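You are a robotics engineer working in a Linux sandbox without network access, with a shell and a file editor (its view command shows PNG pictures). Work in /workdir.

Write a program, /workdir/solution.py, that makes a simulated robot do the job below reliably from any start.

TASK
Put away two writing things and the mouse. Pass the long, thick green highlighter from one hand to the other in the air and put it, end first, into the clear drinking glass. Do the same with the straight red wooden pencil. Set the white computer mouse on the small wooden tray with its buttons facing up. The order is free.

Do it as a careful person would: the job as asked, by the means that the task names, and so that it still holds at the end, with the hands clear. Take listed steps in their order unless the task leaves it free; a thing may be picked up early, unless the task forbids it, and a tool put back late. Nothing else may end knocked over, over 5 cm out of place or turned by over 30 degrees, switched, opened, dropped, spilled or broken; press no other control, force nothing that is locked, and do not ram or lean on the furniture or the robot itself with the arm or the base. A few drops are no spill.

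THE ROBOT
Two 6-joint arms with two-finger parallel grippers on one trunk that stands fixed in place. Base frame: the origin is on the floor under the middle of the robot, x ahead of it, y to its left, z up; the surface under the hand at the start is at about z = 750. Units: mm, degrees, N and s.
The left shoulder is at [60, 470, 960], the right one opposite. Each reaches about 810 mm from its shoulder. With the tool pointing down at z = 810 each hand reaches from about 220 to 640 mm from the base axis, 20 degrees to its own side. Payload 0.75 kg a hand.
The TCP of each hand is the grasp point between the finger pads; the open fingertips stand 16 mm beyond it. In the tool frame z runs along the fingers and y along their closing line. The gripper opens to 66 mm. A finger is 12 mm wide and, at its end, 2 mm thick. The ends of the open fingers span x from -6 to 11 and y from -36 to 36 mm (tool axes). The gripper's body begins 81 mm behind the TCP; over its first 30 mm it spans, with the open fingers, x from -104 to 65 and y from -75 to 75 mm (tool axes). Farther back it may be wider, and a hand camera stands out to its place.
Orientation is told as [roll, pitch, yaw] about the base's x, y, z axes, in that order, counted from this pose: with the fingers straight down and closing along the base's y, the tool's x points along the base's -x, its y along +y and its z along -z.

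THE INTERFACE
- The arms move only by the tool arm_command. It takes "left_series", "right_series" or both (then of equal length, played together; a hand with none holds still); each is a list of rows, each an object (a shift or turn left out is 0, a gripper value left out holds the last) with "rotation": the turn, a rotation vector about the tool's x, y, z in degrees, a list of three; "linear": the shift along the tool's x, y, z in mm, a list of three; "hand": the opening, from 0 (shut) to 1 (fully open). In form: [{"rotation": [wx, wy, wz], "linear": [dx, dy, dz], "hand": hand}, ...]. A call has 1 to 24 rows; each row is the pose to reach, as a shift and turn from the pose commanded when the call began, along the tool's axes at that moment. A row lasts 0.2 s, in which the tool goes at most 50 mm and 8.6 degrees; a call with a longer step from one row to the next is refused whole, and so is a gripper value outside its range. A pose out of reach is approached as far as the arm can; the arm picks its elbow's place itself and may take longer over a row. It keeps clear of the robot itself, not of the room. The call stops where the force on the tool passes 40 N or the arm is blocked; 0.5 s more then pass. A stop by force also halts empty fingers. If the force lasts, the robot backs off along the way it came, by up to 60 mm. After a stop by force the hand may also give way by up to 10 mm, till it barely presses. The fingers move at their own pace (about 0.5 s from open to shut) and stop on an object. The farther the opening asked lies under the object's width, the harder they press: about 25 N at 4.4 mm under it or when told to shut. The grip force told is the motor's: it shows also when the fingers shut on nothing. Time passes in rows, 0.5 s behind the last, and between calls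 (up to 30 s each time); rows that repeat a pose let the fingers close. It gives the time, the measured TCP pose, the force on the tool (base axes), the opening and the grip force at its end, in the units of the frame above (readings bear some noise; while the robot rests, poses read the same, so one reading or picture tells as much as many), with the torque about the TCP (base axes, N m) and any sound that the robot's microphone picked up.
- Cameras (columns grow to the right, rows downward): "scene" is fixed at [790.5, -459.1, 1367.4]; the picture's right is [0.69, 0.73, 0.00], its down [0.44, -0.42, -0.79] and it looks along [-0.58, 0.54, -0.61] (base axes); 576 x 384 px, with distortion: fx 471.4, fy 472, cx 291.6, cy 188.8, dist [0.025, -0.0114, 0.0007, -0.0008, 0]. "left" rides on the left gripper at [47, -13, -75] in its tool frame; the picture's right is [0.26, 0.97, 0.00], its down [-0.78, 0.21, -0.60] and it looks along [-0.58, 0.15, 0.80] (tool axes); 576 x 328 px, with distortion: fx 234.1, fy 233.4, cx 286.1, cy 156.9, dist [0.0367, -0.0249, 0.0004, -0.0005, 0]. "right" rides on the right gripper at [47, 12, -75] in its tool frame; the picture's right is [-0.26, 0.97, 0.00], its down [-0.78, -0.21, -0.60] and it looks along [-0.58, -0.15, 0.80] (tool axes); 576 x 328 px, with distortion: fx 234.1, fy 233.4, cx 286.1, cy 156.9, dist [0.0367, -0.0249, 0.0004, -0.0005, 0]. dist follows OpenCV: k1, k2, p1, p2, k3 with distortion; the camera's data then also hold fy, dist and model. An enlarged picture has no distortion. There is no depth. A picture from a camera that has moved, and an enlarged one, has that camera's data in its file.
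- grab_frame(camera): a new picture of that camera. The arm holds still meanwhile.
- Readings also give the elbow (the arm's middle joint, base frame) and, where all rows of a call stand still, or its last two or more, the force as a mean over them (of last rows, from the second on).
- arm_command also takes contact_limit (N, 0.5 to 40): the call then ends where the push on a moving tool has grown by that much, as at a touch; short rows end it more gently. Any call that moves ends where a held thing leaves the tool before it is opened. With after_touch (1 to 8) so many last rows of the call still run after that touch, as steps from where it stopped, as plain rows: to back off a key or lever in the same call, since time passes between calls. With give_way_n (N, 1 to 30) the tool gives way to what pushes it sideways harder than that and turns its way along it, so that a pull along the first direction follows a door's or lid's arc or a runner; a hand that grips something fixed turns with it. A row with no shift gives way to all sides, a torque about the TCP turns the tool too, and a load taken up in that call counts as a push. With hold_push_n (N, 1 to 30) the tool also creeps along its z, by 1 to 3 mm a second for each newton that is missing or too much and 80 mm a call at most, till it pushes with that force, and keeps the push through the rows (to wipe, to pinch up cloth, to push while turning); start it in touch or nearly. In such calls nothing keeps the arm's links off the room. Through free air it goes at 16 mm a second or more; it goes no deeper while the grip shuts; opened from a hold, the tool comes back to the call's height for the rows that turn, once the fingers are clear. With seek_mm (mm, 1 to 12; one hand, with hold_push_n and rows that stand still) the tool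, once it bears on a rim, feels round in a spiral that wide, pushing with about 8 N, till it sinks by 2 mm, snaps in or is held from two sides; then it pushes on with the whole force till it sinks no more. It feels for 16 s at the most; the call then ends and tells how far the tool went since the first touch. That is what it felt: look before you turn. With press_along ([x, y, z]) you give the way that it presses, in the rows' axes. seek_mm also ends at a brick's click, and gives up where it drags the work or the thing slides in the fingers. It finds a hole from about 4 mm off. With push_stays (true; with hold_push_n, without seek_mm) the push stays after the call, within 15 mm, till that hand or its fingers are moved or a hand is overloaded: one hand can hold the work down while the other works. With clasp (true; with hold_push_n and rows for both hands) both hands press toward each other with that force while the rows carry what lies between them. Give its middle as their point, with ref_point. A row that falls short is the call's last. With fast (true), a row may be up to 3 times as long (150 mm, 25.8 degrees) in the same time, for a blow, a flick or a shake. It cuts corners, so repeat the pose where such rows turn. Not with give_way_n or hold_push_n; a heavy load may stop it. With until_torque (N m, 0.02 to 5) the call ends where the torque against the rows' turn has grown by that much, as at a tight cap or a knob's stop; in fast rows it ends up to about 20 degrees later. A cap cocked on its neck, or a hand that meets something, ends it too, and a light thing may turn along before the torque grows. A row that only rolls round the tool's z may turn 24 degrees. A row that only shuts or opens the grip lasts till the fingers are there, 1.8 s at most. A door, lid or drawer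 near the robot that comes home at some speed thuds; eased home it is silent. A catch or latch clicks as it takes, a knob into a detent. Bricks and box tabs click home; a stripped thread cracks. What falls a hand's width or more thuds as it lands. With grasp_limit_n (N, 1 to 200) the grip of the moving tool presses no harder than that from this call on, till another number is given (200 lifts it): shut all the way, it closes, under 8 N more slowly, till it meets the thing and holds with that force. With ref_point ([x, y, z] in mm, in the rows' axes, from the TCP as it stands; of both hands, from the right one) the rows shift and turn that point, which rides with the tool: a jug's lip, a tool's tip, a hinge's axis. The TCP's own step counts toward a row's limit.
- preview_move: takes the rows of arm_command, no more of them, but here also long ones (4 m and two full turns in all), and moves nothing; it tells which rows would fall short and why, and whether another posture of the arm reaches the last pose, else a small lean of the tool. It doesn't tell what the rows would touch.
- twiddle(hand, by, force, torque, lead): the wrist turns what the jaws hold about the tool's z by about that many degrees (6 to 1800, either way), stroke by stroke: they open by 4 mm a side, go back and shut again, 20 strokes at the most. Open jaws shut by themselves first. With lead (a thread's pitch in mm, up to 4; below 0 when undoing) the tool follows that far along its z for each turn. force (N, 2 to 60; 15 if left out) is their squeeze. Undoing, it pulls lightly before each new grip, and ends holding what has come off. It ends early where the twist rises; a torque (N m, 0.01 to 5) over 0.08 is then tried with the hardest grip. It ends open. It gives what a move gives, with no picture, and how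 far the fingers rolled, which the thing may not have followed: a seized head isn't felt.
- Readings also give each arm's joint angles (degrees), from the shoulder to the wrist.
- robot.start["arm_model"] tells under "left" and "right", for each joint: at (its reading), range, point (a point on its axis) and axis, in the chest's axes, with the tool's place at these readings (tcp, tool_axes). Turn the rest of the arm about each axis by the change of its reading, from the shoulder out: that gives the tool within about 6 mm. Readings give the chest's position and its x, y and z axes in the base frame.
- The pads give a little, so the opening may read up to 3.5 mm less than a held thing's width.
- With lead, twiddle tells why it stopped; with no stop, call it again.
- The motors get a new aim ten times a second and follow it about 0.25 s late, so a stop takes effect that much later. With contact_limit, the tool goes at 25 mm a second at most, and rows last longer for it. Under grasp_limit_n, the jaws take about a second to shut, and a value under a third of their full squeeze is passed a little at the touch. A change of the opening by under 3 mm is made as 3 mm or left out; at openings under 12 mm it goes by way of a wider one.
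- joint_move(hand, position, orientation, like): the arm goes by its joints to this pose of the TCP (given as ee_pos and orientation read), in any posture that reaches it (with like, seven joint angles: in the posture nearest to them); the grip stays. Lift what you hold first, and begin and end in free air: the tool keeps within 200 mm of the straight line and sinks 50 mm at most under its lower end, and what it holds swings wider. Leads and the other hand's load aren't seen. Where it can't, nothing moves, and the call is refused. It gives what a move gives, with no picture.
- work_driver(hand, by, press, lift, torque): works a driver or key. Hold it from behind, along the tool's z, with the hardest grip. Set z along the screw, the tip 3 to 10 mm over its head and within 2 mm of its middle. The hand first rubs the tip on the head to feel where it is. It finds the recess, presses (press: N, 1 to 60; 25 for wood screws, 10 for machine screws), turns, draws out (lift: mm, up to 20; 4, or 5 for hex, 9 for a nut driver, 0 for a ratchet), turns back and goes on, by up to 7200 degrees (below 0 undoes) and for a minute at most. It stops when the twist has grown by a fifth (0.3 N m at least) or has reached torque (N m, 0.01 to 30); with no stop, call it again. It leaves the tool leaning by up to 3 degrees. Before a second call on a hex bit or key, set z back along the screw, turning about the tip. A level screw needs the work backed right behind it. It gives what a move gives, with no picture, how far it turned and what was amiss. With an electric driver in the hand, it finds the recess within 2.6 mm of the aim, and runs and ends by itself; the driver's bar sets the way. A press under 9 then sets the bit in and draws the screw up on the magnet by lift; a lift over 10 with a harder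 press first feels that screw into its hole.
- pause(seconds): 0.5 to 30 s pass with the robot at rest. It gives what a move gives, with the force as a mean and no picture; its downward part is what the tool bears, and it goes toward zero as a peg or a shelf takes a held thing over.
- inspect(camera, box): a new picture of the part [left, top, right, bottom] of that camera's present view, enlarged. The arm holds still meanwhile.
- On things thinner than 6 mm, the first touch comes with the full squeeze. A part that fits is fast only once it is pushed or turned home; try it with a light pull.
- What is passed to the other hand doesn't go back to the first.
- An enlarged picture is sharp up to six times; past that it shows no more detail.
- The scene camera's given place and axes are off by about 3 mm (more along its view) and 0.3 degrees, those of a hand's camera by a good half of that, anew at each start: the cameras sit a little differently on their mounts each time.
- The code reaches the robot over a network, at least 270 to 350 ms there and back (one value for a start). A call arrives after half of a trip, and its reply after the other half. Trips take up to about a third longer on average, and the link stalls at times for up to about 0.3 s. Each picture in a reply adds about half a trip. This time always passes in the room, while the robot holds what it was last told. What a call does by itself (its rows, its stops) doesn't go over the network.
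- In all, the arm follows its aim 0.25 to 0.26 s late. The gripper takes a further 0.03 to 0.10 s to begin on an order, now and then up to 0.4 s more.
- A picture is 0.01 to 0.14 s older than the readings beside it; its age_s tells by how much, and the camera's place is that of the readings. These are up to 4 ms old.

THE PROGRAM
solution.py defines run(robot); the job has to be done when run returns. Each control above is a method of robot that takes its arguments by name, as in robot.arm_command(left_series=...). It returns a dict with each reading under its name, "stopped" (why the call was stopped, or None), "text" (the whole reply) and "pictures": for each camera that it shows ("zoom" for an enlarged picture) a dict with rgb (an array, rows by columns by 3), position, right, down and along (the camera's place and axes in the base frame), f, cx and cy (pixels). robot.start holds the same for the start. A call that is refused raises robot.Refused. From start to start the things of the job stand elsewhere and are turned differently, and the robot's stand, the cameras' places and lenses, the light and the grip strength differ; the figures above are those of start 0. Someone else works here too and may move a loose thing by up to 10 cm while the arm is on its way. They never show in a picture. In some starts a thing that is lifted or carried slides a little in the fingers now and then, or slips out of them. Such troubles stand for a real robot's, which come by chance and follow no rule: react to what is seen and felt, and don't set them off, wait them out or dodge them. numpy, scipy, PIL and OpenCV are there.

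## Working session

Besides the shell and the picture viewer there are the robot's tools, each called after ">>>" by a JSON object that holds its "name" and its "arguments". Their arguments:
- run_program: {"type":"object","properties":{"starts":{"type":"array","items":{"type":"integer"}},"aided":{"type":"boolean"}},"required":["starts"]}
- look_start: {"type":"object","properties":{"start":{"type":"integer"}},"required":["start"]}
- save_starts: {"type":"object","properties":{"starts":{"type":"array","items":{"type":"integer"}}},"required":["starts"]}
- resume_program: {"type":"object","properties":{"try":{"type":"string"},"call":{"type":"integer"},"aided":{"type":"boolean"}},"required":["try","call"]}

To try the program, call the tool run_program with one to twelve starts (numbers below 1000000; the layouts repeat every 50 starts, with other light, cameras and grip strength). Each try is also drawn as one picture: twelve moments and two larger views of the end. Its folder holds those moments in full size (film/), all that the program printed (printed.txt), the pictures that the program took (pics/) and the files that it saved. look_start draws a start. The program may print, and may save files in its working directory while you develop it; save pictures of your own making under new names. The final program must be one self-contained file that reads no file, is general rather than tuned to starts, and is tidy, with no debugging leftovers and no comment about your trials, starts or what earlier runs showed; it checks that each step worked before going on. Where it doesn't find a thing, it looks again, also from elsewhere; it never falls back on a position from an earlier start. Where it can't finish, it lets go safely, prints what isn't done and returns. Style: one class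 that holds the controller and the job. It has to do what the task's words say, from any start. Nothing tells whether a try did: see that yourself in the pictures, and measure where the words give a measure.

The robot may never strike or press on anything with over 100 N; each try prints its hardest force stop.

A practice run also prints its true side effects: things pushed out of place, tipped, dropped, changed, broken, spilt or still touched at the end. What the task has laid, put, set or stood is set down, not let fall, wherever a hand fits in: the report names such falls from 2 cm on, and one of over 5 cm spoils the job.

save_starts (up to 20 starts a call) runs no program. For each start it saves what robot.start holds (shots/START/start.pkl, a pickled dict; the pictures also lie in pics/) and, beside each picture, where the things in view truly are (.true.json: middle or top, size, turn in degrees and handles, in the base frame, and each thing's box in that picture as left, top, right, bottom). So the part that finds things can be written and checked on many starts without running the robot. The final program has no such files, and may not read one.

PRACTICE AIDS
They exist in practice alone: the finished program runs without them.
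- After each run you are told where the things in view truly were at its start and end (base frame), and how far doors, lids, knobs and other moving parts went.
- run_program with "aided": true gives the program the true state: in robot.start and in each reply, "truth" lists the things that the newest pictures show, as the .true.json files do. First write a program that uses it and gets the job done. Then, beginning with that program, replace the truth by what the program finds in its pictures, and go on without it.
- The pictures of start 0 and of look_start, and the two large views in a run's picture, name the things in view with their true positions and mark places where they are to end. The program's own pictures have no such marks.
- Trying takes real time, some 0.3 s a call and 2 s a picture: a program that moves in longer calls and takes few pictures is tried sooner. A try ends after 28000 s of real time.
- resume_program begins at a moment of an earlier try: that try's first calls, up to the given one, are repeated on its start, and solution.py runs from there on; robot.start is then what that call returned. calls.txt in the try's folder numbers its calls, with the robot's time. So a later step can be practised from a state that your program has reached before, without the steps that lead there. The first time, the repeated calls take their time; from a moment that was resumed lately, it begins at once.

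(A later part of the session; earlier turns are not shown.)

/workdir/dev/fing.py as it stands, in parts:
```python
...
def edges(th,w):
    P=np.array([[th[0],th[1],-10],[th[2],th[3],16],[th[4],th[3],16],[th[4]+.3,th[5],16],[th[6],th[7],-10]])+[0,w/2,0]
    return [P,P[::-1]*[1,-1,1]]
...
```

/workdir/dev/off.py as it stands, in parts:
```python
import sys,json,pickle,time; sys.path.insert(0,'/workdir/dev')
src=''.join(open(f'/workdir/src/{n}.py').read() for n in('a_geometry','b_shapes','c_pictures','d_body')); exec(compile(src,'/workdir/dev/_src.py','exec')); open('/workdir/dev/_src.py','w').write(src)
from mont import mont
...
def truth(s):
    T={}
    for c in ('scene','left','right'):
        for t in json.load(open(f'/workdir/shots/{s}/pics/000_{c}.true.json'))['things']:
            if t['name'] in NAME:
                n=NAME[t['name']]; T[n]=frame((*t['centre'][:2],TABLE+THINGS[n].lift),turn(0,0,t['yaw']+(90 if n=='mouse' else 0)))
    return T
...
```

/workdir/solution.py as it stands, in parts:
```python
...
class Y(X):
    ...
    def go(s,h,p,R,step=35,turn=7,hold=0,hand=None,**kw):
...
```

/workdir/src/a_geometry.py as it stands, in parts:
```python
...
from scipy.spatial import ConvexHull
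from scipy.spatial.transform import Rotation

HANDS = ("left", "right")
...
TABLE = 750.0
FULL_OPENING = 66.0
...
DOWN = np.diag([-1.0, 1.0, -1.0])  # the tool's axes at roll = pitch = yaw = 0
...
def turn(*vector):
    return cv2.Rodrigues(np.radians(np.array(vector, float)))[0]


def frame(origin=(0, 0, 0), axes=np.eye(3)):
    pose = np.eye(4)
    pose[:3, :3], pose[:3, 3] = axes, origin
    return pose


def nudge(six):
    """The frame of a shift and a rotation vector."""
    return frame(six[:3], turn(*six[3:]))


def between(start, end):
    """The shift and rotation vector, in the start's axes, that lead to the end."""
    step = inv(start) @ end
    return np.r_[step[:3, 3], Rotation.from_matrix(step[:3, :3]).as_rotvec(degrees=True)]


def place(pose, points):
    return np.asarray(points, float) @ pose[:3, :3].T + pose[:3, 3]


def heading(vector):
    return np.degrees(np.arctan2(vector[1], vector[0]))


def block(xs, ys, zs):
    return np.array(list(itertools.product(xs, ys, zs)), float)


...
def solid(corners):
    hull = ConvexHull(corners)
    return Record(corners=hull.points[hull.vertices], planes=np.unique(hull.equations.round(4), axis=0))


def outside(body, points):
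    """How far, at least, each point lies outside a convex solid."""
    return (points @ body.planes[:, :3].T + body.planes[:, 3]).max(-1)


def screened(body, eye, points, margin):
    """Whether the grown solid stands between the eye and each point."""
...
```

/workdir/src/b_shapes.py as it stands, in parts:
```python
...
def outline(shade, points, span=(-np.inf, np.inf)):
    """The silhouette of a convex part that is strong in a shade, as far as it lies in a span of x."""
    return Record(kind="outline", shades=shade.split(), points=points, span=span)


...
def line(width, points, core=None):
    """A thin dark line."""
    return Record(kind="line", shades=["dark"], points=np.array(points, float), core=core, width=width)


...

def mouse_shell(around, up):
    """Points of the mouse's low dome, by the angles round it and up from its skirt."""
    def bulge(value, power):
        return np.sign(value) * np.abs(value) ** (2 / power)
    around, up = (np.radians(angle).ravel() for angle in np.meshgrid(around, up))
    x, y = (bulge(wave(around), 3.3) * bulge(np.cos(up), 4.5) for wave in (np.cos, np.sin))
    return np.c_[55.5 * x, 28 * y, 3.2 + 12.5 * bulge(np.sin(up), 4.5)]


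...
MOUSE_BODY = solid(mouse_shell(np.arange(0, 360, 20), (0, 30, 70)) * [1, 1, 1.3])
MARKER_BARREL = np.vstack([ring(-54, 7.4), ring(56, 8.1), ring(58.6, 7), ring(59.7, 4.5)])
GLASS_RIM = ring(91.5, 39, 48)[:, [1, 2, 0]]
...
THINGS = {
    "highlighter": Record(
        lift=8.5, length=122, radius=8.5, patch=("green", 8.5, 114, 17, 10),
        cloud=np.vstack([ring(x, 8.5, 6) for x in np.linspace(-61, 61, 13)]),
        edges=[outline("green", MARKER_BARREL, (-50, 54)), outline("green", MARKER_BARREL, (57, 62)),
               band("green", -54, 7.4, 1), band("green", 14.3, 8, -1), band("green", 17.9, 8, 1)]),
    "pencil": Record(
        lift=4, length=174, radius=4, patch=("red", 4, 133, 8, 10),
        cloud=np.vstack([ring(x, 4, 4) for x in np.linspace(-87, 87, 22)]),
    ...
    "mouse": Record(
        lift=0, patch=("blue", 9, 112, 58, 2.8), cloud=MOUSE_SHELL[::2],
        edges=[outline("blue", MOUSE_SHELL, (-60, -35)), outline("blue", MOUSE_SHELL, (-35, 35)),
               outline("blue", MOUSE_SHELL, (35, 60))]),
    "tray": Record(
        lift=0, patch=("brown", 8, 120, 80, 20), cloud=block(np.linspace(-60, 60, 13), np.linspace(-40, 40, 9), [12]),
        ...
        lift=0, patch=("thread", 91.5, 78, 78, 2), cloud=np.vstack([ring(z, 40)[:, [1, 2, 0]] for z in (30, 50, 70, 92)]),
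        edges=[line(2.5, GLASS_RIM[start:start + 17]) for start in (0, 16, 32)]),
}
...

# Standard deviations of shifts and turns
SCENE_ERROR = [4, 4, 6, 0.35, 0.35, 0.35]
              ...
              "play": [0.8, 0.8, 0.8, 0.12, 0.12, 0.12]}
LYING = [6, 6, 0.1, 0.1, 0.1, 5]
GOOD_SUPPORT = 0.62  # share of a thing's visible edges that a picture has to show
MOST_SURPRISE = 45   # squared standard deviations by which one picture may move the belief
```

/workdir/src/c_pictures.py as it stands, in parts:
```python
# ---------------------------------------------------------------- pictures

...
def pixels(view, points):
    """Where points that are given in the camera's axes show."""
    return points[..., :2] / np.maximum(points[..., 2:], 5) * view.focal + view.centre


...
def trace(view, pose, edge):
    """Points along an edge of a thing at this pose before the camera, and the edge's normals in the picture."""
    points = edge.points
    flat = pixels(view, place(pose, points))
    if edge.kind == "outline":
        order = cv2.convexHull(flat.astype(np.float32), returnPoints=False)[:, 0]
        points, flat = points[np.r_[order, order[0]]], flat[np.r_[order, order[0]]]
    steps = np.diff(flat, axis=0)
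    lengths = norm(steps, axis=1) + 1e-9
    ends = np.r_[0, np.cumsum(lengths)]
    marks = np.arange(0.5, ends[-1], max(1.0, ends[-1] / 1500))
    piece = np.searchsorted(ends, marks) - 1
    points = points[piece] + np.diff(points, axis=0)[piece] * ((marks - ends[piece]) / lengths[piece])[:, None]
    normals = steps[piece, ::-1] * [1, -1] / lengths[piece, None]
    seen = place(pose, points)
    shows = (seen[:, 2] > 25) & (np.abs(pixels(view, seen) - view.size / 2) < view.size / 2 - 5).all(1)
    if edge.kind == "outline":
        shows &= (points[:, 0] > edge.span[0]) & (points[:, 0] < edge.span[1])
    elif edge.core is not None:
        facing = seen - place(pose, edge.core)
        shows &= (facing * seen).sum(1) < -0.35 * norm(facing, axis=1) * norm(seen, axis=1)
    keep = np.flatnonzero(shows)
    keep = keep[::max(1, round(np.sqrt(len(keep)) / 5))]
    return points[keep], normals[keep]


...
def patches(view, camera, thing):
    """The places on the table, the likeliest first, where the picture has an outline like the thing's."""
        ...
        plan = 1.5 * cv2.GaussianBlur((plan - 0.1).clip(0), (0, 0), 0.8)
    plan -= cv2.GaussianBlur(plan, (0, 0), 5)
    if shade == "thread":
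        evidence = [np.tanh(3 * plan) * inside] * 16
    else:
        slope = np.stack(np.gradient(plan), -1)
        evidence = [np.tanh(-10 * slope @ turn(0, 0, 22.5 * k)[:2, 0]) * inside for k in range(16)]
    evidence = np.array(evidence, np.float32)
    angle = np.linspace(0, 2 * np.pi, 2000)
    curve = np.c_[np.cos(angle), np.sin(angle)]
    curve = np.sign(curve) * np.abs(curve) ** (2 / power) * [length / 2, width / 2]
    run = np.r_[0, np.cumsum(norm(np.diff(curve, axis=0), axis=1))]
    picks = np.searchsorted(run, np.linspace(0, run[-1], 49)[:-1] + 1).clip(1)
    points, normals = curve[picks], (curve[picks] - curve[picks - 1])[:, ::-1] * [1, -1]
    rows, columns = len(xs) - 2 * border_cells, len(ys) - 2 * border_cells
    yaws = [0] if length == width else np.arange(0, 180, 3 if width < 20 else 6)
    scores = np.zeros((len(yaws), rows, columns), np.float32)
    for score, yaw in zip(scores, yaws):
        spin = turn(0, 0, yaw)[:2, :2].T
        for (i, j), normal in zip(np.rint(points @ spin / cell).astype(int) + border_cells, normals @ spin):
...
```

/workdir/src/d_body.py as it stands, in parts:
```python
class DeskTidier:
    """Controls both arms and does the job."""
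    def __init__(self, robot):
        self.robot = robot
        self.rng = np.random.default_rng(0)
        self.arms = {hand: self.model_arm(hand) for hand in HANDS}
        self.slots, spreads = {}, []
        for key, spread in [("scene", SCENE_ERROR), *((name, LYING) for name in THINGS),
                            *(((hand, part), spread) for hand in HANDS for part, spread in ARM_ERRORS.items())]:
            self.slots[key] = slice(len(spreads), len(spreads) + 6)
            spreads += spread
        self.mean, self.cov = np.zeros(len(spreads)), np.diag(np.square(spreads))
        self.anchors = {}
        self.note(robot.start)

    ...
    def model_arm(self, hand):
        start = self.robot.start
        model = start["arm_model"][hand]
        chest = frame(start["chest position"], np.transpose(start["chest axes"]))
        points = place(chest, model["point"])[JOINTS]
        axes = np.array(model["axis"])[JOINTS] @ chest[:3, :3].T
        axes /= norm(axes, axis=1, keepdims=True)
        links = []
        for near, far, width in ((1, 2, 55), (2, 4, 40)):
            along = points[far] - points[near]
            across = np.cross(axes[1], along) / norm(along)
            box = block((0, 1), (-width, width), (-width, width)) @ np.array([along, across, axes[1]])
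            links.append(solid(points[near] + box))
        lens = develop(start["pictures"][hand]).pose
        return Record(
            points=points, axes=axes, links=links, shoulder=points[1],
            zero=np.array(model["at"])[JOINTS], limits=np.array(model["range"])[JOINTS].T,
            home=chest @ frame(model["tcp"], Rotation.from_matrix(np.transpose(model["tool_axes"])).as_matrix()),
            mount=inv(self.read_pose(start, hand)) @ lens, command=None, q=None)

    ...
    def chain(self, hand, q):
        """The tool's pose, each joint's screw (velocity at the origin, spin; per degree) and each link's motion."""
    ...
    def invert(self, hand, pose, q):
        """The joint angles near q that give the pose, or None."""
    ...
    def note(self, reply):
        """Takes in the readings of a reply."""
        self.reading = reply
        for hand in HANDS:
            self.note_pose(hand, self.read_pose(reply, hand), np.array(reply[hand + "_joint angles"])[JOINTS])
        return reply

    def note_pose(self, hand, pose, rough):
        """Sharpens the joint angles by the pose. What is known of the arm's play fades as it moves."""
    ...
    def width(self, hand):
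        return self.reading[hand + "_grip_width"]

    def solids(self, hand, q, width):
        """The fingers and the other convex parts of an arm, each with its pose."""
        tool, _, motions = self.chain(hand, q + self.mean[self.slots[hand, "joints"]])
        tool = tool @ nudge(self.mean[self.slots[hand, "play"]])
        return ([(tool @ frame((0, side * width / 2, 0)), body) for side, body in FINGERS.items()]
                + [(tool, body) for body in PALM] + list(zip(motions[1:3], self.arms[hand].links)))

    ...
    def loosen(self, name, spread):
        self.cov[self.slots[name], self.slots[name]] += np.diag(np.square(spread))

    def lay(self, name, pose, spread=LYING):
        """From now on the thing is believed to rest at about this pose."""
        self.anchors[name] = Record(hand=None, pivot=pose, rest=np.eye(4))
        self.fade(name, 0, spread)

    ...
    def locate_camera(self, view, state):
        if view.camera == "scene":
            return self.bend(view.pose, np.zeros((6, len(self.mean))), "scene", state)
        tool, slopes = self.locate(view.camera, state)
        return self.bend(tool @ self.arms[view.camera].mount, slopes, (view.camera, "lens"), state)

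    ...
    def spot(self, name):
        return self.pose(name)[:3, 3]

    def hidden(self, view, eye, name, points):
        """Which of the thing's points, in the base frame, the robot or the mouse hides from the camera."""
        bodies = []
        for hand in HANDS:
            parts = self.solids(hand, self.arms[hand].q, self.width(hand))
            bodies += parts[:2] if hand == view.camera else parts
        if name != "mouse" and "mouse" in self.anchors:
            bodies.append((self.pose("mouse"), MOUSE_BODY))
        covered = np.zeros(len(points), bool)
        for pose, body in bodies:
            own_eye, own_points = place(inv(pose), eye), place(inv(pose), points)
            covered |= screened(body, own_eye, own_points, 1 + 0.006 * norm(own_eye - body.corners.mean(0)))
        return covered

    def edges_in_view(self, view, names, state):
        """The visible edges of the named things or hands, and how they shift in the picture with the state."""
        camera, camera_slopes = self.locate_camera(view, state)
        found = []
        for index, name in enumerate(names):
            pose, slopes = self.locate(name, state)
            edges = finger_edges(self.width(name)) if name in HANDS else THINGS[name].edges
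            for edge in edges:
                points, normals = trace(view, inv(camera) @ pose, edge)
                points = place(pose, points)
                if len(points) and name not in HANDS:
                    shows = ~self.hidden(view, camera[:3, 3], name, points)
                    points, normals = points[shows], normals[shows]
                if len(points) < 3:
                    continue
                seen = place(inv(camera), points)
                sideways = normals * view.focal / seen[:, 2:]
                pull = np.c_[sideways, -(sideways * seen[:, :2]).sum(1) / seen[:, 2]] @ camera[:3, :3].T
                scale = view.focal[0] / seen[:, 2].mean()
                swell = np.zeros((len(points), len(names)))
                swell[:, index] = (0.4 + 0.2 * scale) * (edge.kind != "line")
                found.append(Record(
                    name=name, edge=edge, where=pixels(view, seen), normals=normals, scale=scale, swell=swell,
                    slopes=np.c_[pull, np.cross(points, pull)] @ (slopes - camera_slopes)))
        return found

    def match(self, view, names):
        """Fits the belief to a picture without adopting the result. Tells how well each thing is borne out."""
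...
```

View /workdir/dev/a.png

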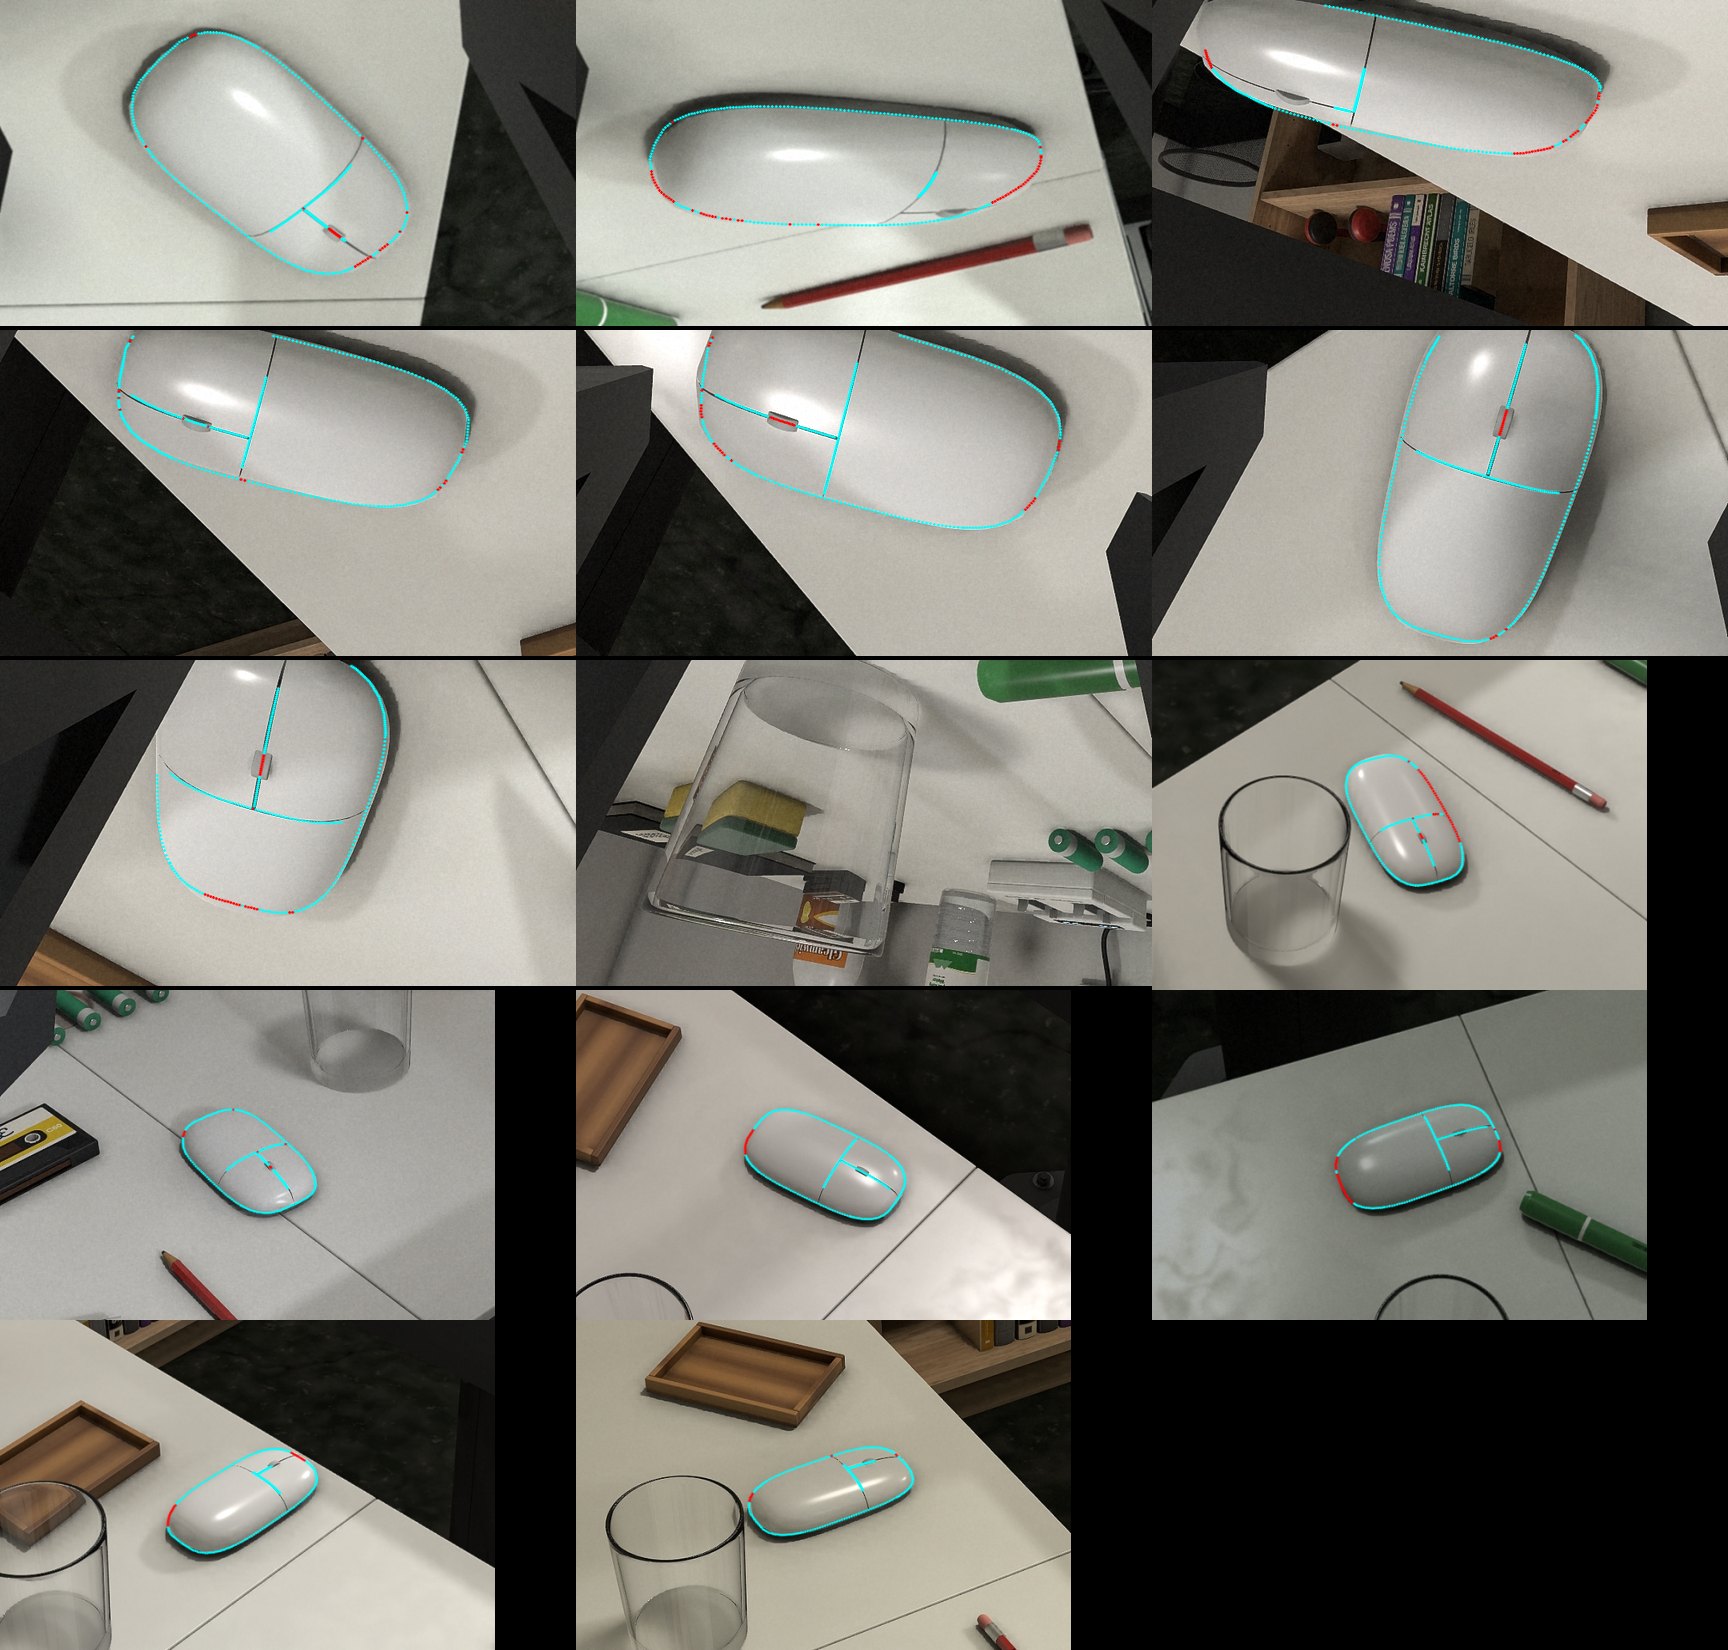

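```bash
cd /workdir; python3 - <<'E'
s=open('src/b_shapes.py').read()
a=s.index('def mouse_shell'); b=s.index('MARKER_BARREL =')
s=s[:a]+'''def oval(length, width, power, count):
    """A closed curve between an ellipse (power 2) and a rectangle."""
    angle = np.linspace(0, 2 * np.pi, count + 1)
    circle = np.c_[np.cos(angle), np.sin(angle)]
    return np.sign(circle) * np.abs(circle) ** (2 / power) * [length / 2, width / 2]


def mouse_top(plan):
    """The points of the mouse's dome over these places; x points to the buttons."""
    share = (np.abs(plan / [55.4, 28.3]) ** 3.3).sum(1) ** (1 / 3.3)
    return np.c_[plan, 3.5 + (16 - plan[:, 0] / 58) * (1 - share.clip(0, 1) ** 2.75) ** (1 / 2.75)]


MOUSE_SHELL = np.vstack([mouse_top(oval(110.8, 56.6, 3.3, 36) * size) for size in (1, 0.99, 0.96, 0.9, 0.8, 0.6, 0.3)])
MOUSE_BODY = solid(MOUSE_SHELL[::3])
'''+s[b:]
a=s.index('        edges=[outline("blue", MOUSE'); b=s.index('    "tray": Record(')
s=s[:a]+'''        edges=[*(outline("blue light", MOUSE_SHELL, span) for span in ((-60, -35), (-35, 35), (35, 60))),
               line(0.5, mouse_top(np.linspace((12.2, -22), (12.2, 22), 13)), (0, 0, -15)),
               line(0.5, mouse_top(np.linspace((13, 0), (48, 0), 10)), (0, 0, -40))]),
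'''+s[b:]
s=s.replace('line(2.5, GLASS_RIM[start:start + 17])','line(2.5, GLASS_RIM[start:start + 17], (0, 0, -9000))')
s=s.replace('cloud=MOUSE_SHELL[::2]','cloud=MOUSE_SHELL[::2], girth=58').replace('lift=8.5, length=122, radius=8.5,','lift=8.5, length=122, girth=17,').replace('lift=4, length=174, radius=4,','lift=4, length=174, girth=8,')
s=s.replace('''LYING = [6, 6, 0.1, 0.1, 0.1, 5]
''','''LYING = [6, 6, 0.1, 0.1, 0.1, 5]
NUDGED = [1.5, 1.5, 0, 0, 0, 1.5]
GRIPPED = [2, 0.4, 1.5, 1, 3, 1]
SLID = np.array([4, 0.2, 2.5, 0.5, 5, 0.5])
LEANING = [4, 7, 7, 0.1, 9, 9]
''')
s=s.replace('''# Standard deviations''','''PENS = ("highlighter", "pencil")
GLASS_FLOOR, GLASS_TOP, GLASS_BORE = 12.0, 92.0, 36.0
TRAY_FLOOR = 5.0
PAD = np.array([3.0, 0.0, 7.0])  # the middle of the pads in the tool's frame
FAR_CLUTTER = block(np.arange(620, 760, 25), np.arange(-600, 601, 25), [TABLE + 65])

# Standard deviations''')
open('src/b_shapes.py','w').write(s)
s=open('src/c_pictures.py').read()
s=s.replace('-0.35 * norm(facing','-0.42 * norm(facing')
s=s.replace('''    angle = np.linspace(0, 2 * np.pi, 2000)
    curve = np.c_[np.cos(angle), np.sin(angle)]
    curve = np.sign(curve) * np.abs(curve) ** (2 / power) * [length / 2, width / 2]
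''','''    curve = oval(length, width, power, 20000)
''')
open('src/c_pictures.py','w').write(s)
s=open('src/a_geometry.py').read()
s=s.replace('''    hull = ConvexHull(corners)
    return Record(corners=hull.points[hull.vertices], planes=np.unique(hull.equations.round(4), axis=0))
''','''    """A convex body: its corners, its face planes and points along its edges."""
    hull = ConvexHull(corners)
    sides = np.unique(np.sort(np.vstack([hull.simplices[:, pair] for pair in ([0, 1], [1, 2], [2, 0])])), axis=0)
    cloud = np.vstack([np.linspace(a, b, 2 + int(norm(a - b) / 45)) for a, b in hull.points[sides]])
    return Record(corners=hull.points[hull.vertices], planes=np.unique(hull.equations.round(4), axis=0),
                  cloud=np.unique(cloud.round(1), axis=0))
''')
s=s.replace('from scipy.spatial.transform','from scipy.spatial.distance import cdist\nfrom scipy.spatial.transform')
s=s.replace('''def block(''','''def direction(azimuth, elevation=0):
    return turn(0, 0, azimuth) @ turn(0, -elevation, 0)[:, 0]


def raised(pose, height):
    return frame((0, 0, height)) @ pose


def other(hand):
    return HANDS[1 - HANDS.index(hand)]


def block(''')
open('src/a_geometry.py','w').write(s)
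s=open('src/d_body.py').read()
s=s.replace('''        self.anchors = {}
''','''        self.anchors = {}  # the things whose place is known
        self.takers = {}   # the hand that each pen has been passed to
        self.done = set()
        self.overview = develop(robot.start["pictures"]["scene"])
''').replace('command=None, q=None)','q=None, command=None, drive=np.zeros(6), trim=np.zeros(6))')
a=s.index('    def hidden('); b=s.index('    def edges_in_view')
s=s[:a]+'''    def holder(self, name):
        return self.anchors[name].hand if name in self.anchors else None

    def load(self, hand):
        return next((name for name in self.anchors if self.holder(name) == hand), None)

    def in_tool(self, name):
        return inv(self.pose(self.holder(name))) @ self.pose(name)

    def hidden(self, camera, eye, name, points):
        """Which of the thing's points, in the base frame, the robot or the mouse hides from a camera."""
        bodies = []
        for hand in HANDS:
            parts = self.solids(hand, self.arms[hand].q, self.width(hand))
            bodies += parts[:2] if hand == camera else parts
        if name != "mouse" and "mouse" in self.anchors:
            bodies.append((self.pose("mouse"), MOUSE_BODY))
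        covered = np.zeros(len(points), bool)
        for pose, body in bodies:
            own_eye, own_points = place(inv(pose), eye), place(inv(pose), points)
            covered |= screened(body, own_eye, own_points, 1 + 0.006 * norm(own_eye - body.corners.mean(0)))
        return covered

'''+s[b:]
s=s.replace('self.hidden(view, camera[:3, 3]','self.hidden(view.camera, camera[:3, 3]')
open('src/d_body.py','w').write(s)
E
cat > src/e_moving.py <<'E'
    # ------------------------------------------------------------ planning moves

    def posture(self, hand, pose, near=None):
        """The joint readings at which the tool truly has this pose, or None where the arm can't take it well."""
        arm, offsets = self.arms[hand], self.mean[self.slots[hand, "joints"]]
        pose = pose @ inv(nudge(self.mean[self.slots[hand, "play"]]))
        wrist = place(pose, place(inv(arm.home), arm.points[4])) - arm.shoulder
        if not 170 < norm(wrist) < norm(np.diff(arm.points[[1, 2, 4]], axis=0), axis=1).sum():
            return None
        if near is None:
            seed = np.array([arm.zero[0], 30, 80, 0, 70, 0.0])
            seed[0] += arm.axes[0, 2] * (heading(wrist) - heading(arm.points[4] - arm.shoulder))
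            twist = self.chain(hand, seed)[0][:3, :3].T @ pose[:3, :3]
            seed[5] = (arm.axes[5] @ arm.home[:3, 2]) * heading([twist[0, 0] + twist[1, 1], twist[1, 0] - twist[0, 1]])
        q = self.invert(hand, pose, seed if near is None else near + offsets)
        if q is None:
            return None
        q = (q - offsets + 180) % 360 - 180
        within = (q > arm.limits[0] + 4).all() and (q < arm.limits[1] - 4).all()
        return q if within and q[2] > 27 and q[4] > 14 and abs(q[3]) < 130 else None

    @staticmethod
    def strain(q):
        """A cost for a stretched elbow, a straight wrist and joints near their ends."""
        if q is None:
            return np.inf
        return np.clip([(50 - q[2]) / 15, (40 - q[4]) / 12, (abs(q[5]) - 130) / 15, (abs(q[3]) - 70) / 25], 0, None).sum()

    def obstacles(self, hand, but=(), other_q=None):
        """Points of all that this hand has to keep clear of."""
        things = [place(self.pose(name), THINGS[name].cloud) for name in self.anchors
                  if name not in but and self.holder(name) != hand]
        if other(hand) not in but:
            q = self.arms[other(hand)].q if other_q is None else other_q
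            things += [place(pose, body.cloud) for pose, body in self.solids(other(hand), q, self.width(other(hand)))]
        return np.vstack([FAR_CLUTTER, *things])

    def clearance(self, hand, q, obstacles, width=None):
        """The gap between the arm with its load and the obstacles, and their height over the table."""
        parts = self.solids(hand, q, self.width(hand) if width is None else width)
        gap = min(outside(body, place(inv(pose), obstacles)).min() for pose, body in parts)
        points = [place(pose, body.corners) for pose, body in parts]
        if self.load(hand):
            points.append(place(parts[2][0] @ self.in_tool(self.load(hand)), THINGS[self.load(hand)].cloud))
            gap = min(gap, cdist(points[-1], obstacles).min())
        return np.array([gap, np.vstack(points)[:, 2].min() - TABLE])

    def cost(self, hand, pose, obstacles, width=None, least_gap=8):
        """How awkward and how tight a pose is; infinite where it can't be taken."""
        q = self.posture(hand, pose)
        if q is None:
            return np.inf
        gap, height = self.clearance(hand, q, obstacles, width)
        return self.strain(q) + max(0, least_gap + 15 - gap) / 5 if gap > least_gap and height > -4 else np.inf

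    @staticmethod
    def cheapest(options, further_cost):
        """Of (cost, option) pairs, the option with the lowest total cost, or None."""
        best, lowest = None, np.inf
        for cost, option in sorted(options, key=lambda pair: pair[0]):
            if cost >= lowest:
                break
            total = cost + further_cost(option)
            if total < lowest:
                best, lowest = option, total
        return best

    def straight(self, hand, start, end, pace):
        """Postures along the tool's straight line, gathering and losing speed gently; None if it can't be kept."""
        first, last = self.chain(hand, start)[0], self.chain(hand, end)[0]
        steps = 1 + int(max(norm(last[:3, 3] - first[:3, 3]) / pace, norm(end - start) / 6))
        path = []
        for share in (1 - np.cos(np.linspace(0, np.pi, steps + 1)[1:])) / 2:
            blend = start + share * (end - start)
            pose = frame(first[:3, 3] + share * (last[:3, 3] - first[:3, 3]), self.chain(hand, blend)[0][:3, :3])
            q = self.invert(hand, pose, blend)
            if q is None or q[4] < min(12, start[4] - 2) or np.abs(q - blend).max() > 45:
                return None
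            path.append(q)
        return path

    def detours(self, hand, start, end):
        """Lists of postures to pass on the way: none, then round by the side, then over the top."""
        yield []
        middle = self.chain(hand, (start + end) / 2)[0]
        middle[:3, 3] = (self.chain(hand, start)[0] + self.chain(hand, end)[0])[:3, 3] / 2
        for shift in itertools.product((-50, -100, 50), (0, -60, 60), [0]):
            via = self.invert(hand, frame(shift) @ middle, (start + end) / 2)
            if via is not None and self.load(hand) == "mouse":
                yield [via]
        for angle in (6, 12, 20, 30):
            start_up, end_up = (q + [0, -angle, 0, 0, min(angle, 118 - q[4]), 0] for q in (start, end))
            yield from ([end_up], [start_up], [start_up, end_up])

    # ------------------------------------------------------------ moving

    def lag(self, hand, q, drive):
        """How far each joint's aim has to lead it against friction; drive is -1 to 1, the way it is to go."""
        tool, screws, _ = self.chain(hand, q)
        lever = np.degrees(screws[2, 1] + np.cross(screws[3:, 1], place(tool, (0, 0, -120)))[2])
        ahead = np.array([0.2, -0.15, 0.2, 0.3, 0.37, 0.27])
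        back = np.array([-0.23, 0.0054 * lever, -1.05, -0.22, -0.37, -0.33])
        return (ahead + back) / 2 + drive * (ahead - back) / 2

    def send(self, hand, aims):
        """Commands the tool through these poses. After a stop, the pose last commanded is no longer known."""
        arm = self.arms[hand]
        sure = arm.command is not None
        last = arm.command if sure else self.chain(hand, arm.q + self.lag(hand, arm.q, 0))[0]
        poses = [last]
        for aim in aims:
            start, step = poses[-1], between(poses[-1], aim)
            pieces = 1 + int(max(norm(step[:3]) / 45, norm(step[3:]) / 6.8))
            poses += [start @ nudge(step * (k + 1) / pieces) for k in range(pieces)]
        for first in range(1, len(poses), 20):
            steps = [between(poses[first - 1], pose) for pose in poses[first:first + 20]]
            rows = [{"linear": step[:3].tolist(), "rotation": step[3:].tolist()} for step in steps]
            arm.command = None
            reply = self.note(self.robot.arm_command(**{hand + "_series": rows}))
            self.check_grip(hand)
            if reply["stopped"]:
                raise RuntimeError(f"the {hand} arm was stopped: {reply['stopped']}")
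        arm.command = poses[-1] if sure else None

    def follow(self, hand, path):
        """Moves the joints along a path, with aims that make up for their friction."""
        arm, aims = self.arms[hand], []
        for index, q in enumerate(path):
            change = path[min(index + 1, len(path) - 1)] - (path[index - 1] if index else arm.q)
            arm.drive = np.where(np.abs(change) > 0.1, np.sign(change), arm.drive)
            aims.append(self.chain(hand, q + self.lag(hand, q, arm.drive))[0])
        arm.trim = np.zeros(6)
        self.send(hand, aims + aims[-1:])

    def settle(self, hand, pose, tolerance):
        """Corrects what friction has left over, till the tool is within the tolerance or no longer gains."""
        arm = self.arms[hand]
        for _ in range(5):
            goal, miss = self.posture(hand, pose, arm.q), between(self.pose(hand), pose)
            if goal is None or (norm(miss[:3]) < tolerance and norm(miss[3:]) < 0.8 * tolerance):
                return
            error = goal - arm.q
            drive = np.where(np.abs(error) > [0.05, 0.07, 0.08, 0.12, 0.12, 0.25], np.sign(error), 0)
            arm.trim = np.where(drive == arm.drive, arm.trim + error.clip(-0.6, 0.6), 0) * np.abs(drive)
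            arm.drive = drive
            self.send(hand, [self.chain(hand, goal + self.lag(hand, goal, drive) + arm.trim)[0]] * 2)

    def slide(self, hand, pose, tolerance=None, pace=8):
        """A short, slow, straight move near things."""
        arm = self.arms[hand]
        goal = self.posture(hand, pose, arm.q)
        path = None if goal is None or np.abs(goal - arm.q).max() > 60 else self.straight(hand, arm.q, goal, pace)
        if path is None:
            raise RuntimeError(f"the {hand} hand can't get there in a straight line")
        self.follow(hand, path)
        if tolerance:
            self.settle(hand, pose, tolerance)

    def jump(self, hand, q):
        """A move by the joints in free air, after which the commanded pose is known."""
        arm = self.arms[hand]
        aim = self.chain(hand, q + self.lag(hand, q, 0))[0]
        angles = Rotation.from_matrix(aim[:3, :3] @ DOWN).as_euler("xyz", degrees=True)
        reply = self.note(self.robot.joint_move(hand=hand, position=aim[:3, 3].tolist(), orientation=angles.tolist(),
                                                like=np.insert(q, 2, 0).tolist()))
        arm.command, arm.drive = None if reply["stopped"] else aim, np.zeros(6)

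    def travel(self, hand, pose, but=()):
        """Goes to a pose by a way that keeps clear of the things, the table and the other arm."""
        arm, goal = self.arms[hand], self.posture(hand, pose)
        if goal is None:
            raise RuntimeError(f"the {hand} hand can't reach the place")
        if arm.command is None:
            self.jump(hand, arm.q)
        obstacles = self.obstacles(hand, but)
        needed = np.min([(20, 60), *(self.clearance(hand, q, obstacles) for q in (arm.q, goal))], 0) - 3
        for vias in self.detours(hand, arm.q, goal):
            stops = [arm.q, *vias, goal]
            legs = [self.straight(hand, a, b, 18 if self.load(hand) else 26) for a, b in zip(stops, stops[1:])]
            if all(legs) and all((self.clearance(hand, q, obstacles) > needed).all() for q in sum(legs, [])):
                return self.follow(hand, sum(legs, []))
        raise RuntimeError(f"the {hand} hand has no clear way")

    def grip(self, hand, width):
        rows = [{"hand": float(np.clip(width / FULL_OPENING, 0, 1))}] * 3
        self.note(self.robot.arm_command(**{hand + "_series": rows}))

    def grips(self, hand, name):
        return -5.5 < self.width(hand) - THINGS[name].girth < 3

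    def check_grip(self, hand):
        name = self.load(hand)
        if name and not self.grips(hand, name):
            del self.anchors[name]
            raise RuntimeError(f"the {name} has left the {hand} hand")

    def parking(self, hand):
        return frame(self.arms[hand].shoulder + [240, 0, 120], DOWN)

    def park(self, hand):
        if norm(self.spot(hand) - self.parking(hand)[:3, 3]) > 40:
            self.travel(hand, self.parking(hand))

    def withdraw(self, hand, height):
        """Raises the hand straight up, as far of this height as the arm can."""
        arm = self.arms[hand]
        self.follow(hand, self.straight(hand, arm.q, self.lifted(hand, height), 10) or [arm.q])

    def lifted(self, hand, height):
        arm = self.arms[hand]
        q = self.posture(hand, raised(self.pose(hand), height), arm.q)
        return arm.q + np.array([0, -1, 0, 0, 1, 0]) * height / 9 if q is None else q

E
cat > src/f_seeing.py <<'E'
    # ------------------------------------------------------------ seeing

    def picture(self, camera, box=None):
        if box is None:
            view = develop(self.robot.grab_frame(camera=camera)["pictures"][camera])
        else:
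            view = develop(self.robot.inspect(camera=camera, box=box)["pictures"]["zoom"])
        view.camera = camera
        if camera in HANDS:
            self.note_pose(camera, view.pose @ inv(self.arms[camera].mount), self.arms[camera].q)
        return view

    def close_up(self, point, radius=110):
        """An enlarged picture of the scene round a point; the whole scene where the point lies outside it."""
        seen = place(inv(self.overview.pose), point)
        middle, half = pixels(self.overview, seen), radius * self.overview.focal / max(seen[2], 100)
        box = np.clip([middle - half, middle + half], 0, self.overview.size - 1).astype(int)
        return self.picture("scene", box.ravel().tolist() if (box[1] - box[0]).min() > 20 else None)

    def view_of(self, camera, name):
        return self.close_up(self.spot(name) + [0, 0, 50 * (name == "glass")]) if camera == "scene" else self.picture(camera)

    def confirm(self, names, cameras):
        """Looks at the named things with each camera in turn. Returns the things that were seen where expected."""
        seen = set()
        for camera in cameras:
            seen.update(self.absorb(self.view_of(camera, names[0]), self.anchors))
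        return seen & set(names)

    def in_sight(self, view, name):
        """The share of a thing that lies in the picture and is not hidden."""
        camera = self.locate_camera(view, self.mean)[0]
        points = place(self.pose(name), GLASS_RIM if name == "glass" else THINGS[name].cloud)
        inside = (np.abs(pixels(view, place(inv(camera), points)) - view.size / 2) < view.size / 2).all(1)
        return np.mean(inside & ~self.hidden(view.camera, camera[:3, 3], name, points))

    def adopt(self, view, name, guesses, spread, least_sight=0.7):
        """Tries each guessed pose against a picture and keeps the best, if the picture bears it out."""
        before = self.mean.copy(), self.cov.copy(), dict(self.anchors)
        best, highest = None, 0
        for guess in guesses:
            self.lay(name, guess, spread)
            fit = self.match(view, [name])
            if fit.support.get(name, 0) > 0.72 and fit.score > highest and self.in_sight(view, name) > least_sight:
                best, highest = (fit, guess), fit.score
        if best is None:
            self.mean, self.cov, self.anchors = before
            return False
        self.lay(name, best[1], spread)
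        self.mean, self.cov = best[0].mean, (best[0].cov + best[0].cov.T) / 2
        return True

    def search(self, view, name):
        """Looks for a thing anywhere on the table in this picture."""
        for guess in patches(view, self.locate_camera(view, self.mean)[0], THINGS[name]):
            near = self.close_up(guess[:3, 3] + [0, 0, THINGS[name].patch[1]]) if view.camera == "scene" else view
            turns = (0,) if name in ("glass", "tray") else (0, 180)
            if self.adopt(near, name, [guess @ frame(axes=turn(0, 0, angle)) for angle in turns], LYING):
                return True
        return False

    def viewpoint(self, hand, target, azimuth, elevation, distance, spin=0):
        """A tool pose whose camera sees the target just beyond the fingertips, looking down along the azimuth."""
        sight = np.array([-0.3, 0, 0.954])
        axes = turn(0, 0, azimuth) @ turn(0, elevation - 72.5, 0) @ DOWN @ turn(*sight * spin)
        return frame(target - axes @ (self.arms[hand].mount[:3, 3] + sight * distance), axes)

    def survey(self, hand, target, aside=0, elevation=70, distance=300, spin=0):
        """Takes a picture of a place on the table with a hand's camera, from as near this angle as the arm gets."""
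        obstacles, outward = self.obstacles(hand), target - self.arms[hand].shoulder
        options = []
        for back, lower, further in itertools.product(range(0, 300, 50), (0, 12), (0, 60)):
            pose = self.viewpoint(hand, target - back * direction(heading(outward)), heading(outward) + aside,
                                  elevation - lower, distance + further, spin)
            options.append((back / 40 + lower / 8 + further / 40, raised(pose, max(0, TABLE + 150 - pose[2, 3]))))
        pose = self.cheapest(options, lambda pose: self.cost(hand, pose, obstacles, least_gap=30))
        if pose is not None:
            self.travel(hand, pose)
        return self.picture(hand)

    def watch(self, hand, name, points):
        """Brings a free hand's camera to where it sees these points past the other hand."""
        obstacles, target = self.obstacles(hand), points.mean(0)
        options = []
        for aside, elevation, distance in itertools.product((0, -25, 25, -50, 50), (60, 47, 36), (230, 300, 400)):
            pose = self.viewpoint(hand, target, heading(target - self.arms[hand].shoulder) + aside, elevation, distance)
            covered = self.hidden(hand, place(pose, self.arms[hand].mount[:3, 3]), name, points).mean()
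            options.append((10 * covered + distance / 100 + abs(elevation - 50) / 15 + abs(aside) / 60, pose))
        pose = self.cheapest(options, lambda pose: self.cost(hand, pose, obstacles, least_gap=45))
        if pose is not None:
            self.travel(hand, pose)

    def find(self, name):
        """Makes sure where a loose thing is: where it was last seen, anywhere in the scene, or from the hands."""
        last = self.spot(name) if name in self.anchors else None
        if last is not None:
            self.loosen(name, NUDGED)
            view = self.view_of("scene", name)
            if name in self.absorb(view, self.anchors) and self.in_sight(view, name) > 0.6:
                return
            del self.anchors[name]
        if self.search(self.picture("scene"), name):
            return
        free = [hand for hand in HANDS if not self.load(hand)]
        for hand in free:
            self.park(hand)
        if self.search(self.picture("scene"), name):
            return
        places = [np.array([x, y, TABLE]) for x in (470, 330) for y in (0, 160, -160, 320, -320)]
        if last is not None:
            places = [last] + sorted(places, key=lambda place_: norm(place_ - last))
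        for target in places + [target + [70, 80, 0] for target in places]:
            hand = min(free, key=lambda hand: norm(self.arms[hand].shoulder - target))
            self.park(other(hand)) if other(hand) in free else None
            self.grip(hand, FULL_OPENING)
            view = self.survey(hand, target, distance=340)
            self.absorb(view, self.anchors)
            if self.search(view, name):
                return
        raise RuntimeError(f"the {name} is nowhere to be seen")

    def prepare(self):
        """Maps the things with the scene camera, then finds each arm's offsets by looking at them from all sides."""
        for hand in HANDS:
            self.jump(hand, self.posture(hand, self.parking(hand)))
        scene = self.picture("scene")
        for name in THINGS:
            self.search(scene, name)
        for hand, side in zip(HANDS, (1, -1)):
            shoulder = self.arms[hand].shoulder
            nearest = sorted((self.spot(name) for name in self.anchors), key=lambda spot: norm(spot - shoulder))
            target = np.mean(nearest[:3] or [[400, 150 * side, TABLE]], 0)
            for aside, elevation, distance, spin in ((0, 75, 360, 0), (10, 80, 290, 70), (-35, 52, 300, 20),
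                                                     (0, 88, 260, -20), (35, 52, 300, -30), (0, 70, 280, -80)):
                view = self.survey(hand, target, aside * side, elevation, distance, spin * side)
                self.absorb(view, [*self.anchors, hand])
            self.park(hand)
        for name in THINGS:
            self.find(name)

E
cat > src/g_job.py <<'E'
    def work(self):
        self.prepare()


def run(robot):
    DeskTidier(robot).work()
E
cat > dev/tail.py <<'E'


# ======== development only ========
import pickle, time, traceback
np.set_printoptions(suppress=True, precision=1, linewidth=220)
_NAME={'highlighter':'highlighter','pencil':'pencil','drinking glass':'glass','computer mouse':'mouse','wooden tray':'tray'}
class _Tap:
    def __init__(s, r): s.r=r; s.start=r.start; s.Refused=r.Refused; s.n=0; s.log=[('start',{},r.start)]; s.truth={}; s.t=0
    def __getattr__(s, k):
        def f(**kw):
            s.n+=1; rep=getattr(s.r,k)(**kw); s.t=rep.get('time',s.t)
            s.log.append((k,kw,{a:b for a,b in rep.items() if a!='pictures'}))
            for t in rep.get('truth') or []:
                if t['name'] in _NAME: s.truth[_NAME[t['name']]]=t
            if rep.get('stopped'): _say('STOP',rep['stopped'])
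            return rep
        return f
_L=open('dbg.txt','w'); _S=Record(tap=None,depth=0)
def _say(*a): print('[%d %.0fs]'%(_S.tap.n,_S.tap.t),*a,file=_L,flush=True)
def _wrap(name, after):
    if not hasattr(DeskTidier,name): return
    f=getattr(DeskTidier,name)
    def g(self,*a,**k):
        t=time.process_time()
        try: r=f(self,*a,**k)
        except Exception as e: _say('  !!',name,[x for x in a if isinstance(x,str)],e); raise
        after(self,r,time.process_time()-t,*a,**k); return r
    setattr(DeskTidier,name,g)
def _moved(tag):
    def g(s,r,t,hand,pose,*a,**k):
        _say(tag,hand,pose[:3,3],'miss',(s.spot(hand)-pose[:3,3]),between(pose,s.pose(hand))[3:],'q',s.arms[hand].q.round().astype(int),'w',s.width(hand),'F',s.reading[hand+'_ft_force'],'cpu %.1f'%t)
    return g
for _n in ('travel','slide'): _wrap(_n,_moved(_n))
_wrap('send',lambda s,r,t,hand,aims: None)
_wrap('grip',lambda s,r,t,h,w:_say('grip',h,w,'->',s.width(h),s.reading[h+'_grip_force']))
_develop=develop
def develop(p):
    v=_develop(p); v.rgb=p['rgb']; v.first=None
    if p.get('dist') is not None: v.rgb=cv2.undistort(p['rgb'],np.array([[v.focal[0],0,v.centre[0]],[0,v.focal[1],v.centre[1]],[0,0,1]]),np.array(p['dist']))
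    return v
def _matched(s,f,t,v,names):
    if v.first is None or (len(names)==1 and f.score>v.first.score):
        v.first=f; im=v.rgb[:,:,::-1].copy()
        for e in f.edges:
            for u,q in zip(e.where,e.quality): cv2.circle(im,(int(u[0]*8),int(u[1]*8)),6,(255,255,0) if q>.3 else (0,0,255),-1,cv2.LINE_AA,3)
        cv2.imwrite('fit_%03d.jpg'%_S.tap.n,im)
_wrap('match',_matched)
_absorb=DeskTidier.absorb
def absorb(s,v,names):
    names=list(names); rel=lambda n:place(inv(s.pose(v.camera)) if v.camera in HANDS else np.eye(4),s.spot(n))
    b={n:rel(n) for n in names if n not in HANDS}; v.first=None; r=_absorb(s,v,names); f=v.first
    _say('  see',v.camera,'sur %.0f'%f.surprise if f else '',' '.join('%s %.2f%s'%(n[:4],x,'' if n in HANDS else str(rel(n)-b[n]) if n in r else ' REJ') for n,x in sorted(f.support.items())) if f else '')
    return r
DeskTidier.absorb=absorb
_wrap('adopt',lambda s,r,t,v,n,g,*a,**k:_say('  adopt',n,v.camera,r,g[0][:3,3],'sup %.2f'%v.first.support.get(n,0),(s.spot(n),s.pose(n)[:3,0].round(2).tolist()) if r else ''))
_wrap('prepare',lambda s,r,t:_say('CAL',[(s.mean[s.slots[h,'joints']],s.mean[s.slots[h,'lens']][:3]) for h in HANDS],{n[:4]:s.spot(n)[:2] for n in s.anchors},'cpu %.0f'%t))
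for _n in ('pick','hand_over','insert','set_down','recover','find'):
    _wrap(_n,lambda s,r,t,*a,_n=_n,**k:_say('DONE',_n,[x for x in a if isinstance(x,str)],'cpu %.0f'%t))
_wrap('attach',lambda s,r,t,n,h,*a:_say('  attach',n,h,s.in_tool(n)[:3,3],s.in_tool(n)[:3,0].round(2).tolist()))
def run(robot):
    _S.tap=_Tap(robot)
    try:
        job=DeskTidier(_S.tap); job.work()
    except Exception:
        _say(traceback.format_exc()); print(traceback.format_exc()[-600:])
    pickle.dump(_S.tap.log,open('log.pkl','wb'))
E
cat > build.sh <<'E'
#!/bin/bash
cd /workdir; cat src/[a-g]_*.py > solution.py; [ "$1" = final ] || cat dev/tail.py >> solution.py; python3 -m py_compile solution.py
E
chmod +x build.sh; sed -i "s/for n in('a_geometry','b_shapes','c_pictures','d_body')/for n in('a_geometry','b_shapes','c_pictures','d_body','e_moving','f_seeing','g_job')/" dev/off.py
cat > dev/k1.py <<'E'
from off import *
st=pickle.load(open('shots/0/start.pkl','rb')); c=DeskTidier(Record(start=st)); rng=np.random.default_rng(0)
for h in HANDS:
    bad=0;t0=time.time()
    for i in range(300):
        q=np.array([rng.uniform(-10,85),rng.uniform(-10,65),rng.uniform(30,130),rng.uniform(-110,110),rng.uniform(18,115),rng.uniform(-168,168)])
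        r=c.posture(h,c.chain(h,q)[0])
        if r is None or np.abs(r-q).max()>.5: bad+=1; print(q,r) if bad<4 else 0
    print(h,bad,(time.time()-t0)/300, c.posture(h,c.parking(h)))
    ob=c.obstacles(h);t0=time.time();print(len(ob),c.clearance(h,c.arms[h].q,ob),time.time()-t0)
E
python3 dev/k1.py; ./build.sh
```

```text
left 0 0.001178123156229655 [ -0.03 -22.4  108.64   0.    93.81  -0.07]
636 [ 88.25 188.92] 0.0004992485046386719
right 0 0.001145809491475423 [  0.03 -22.4  108.63   0.    93.82  -0.03]
636 [ 89.16 184.47] 0.0004630088806152344
```

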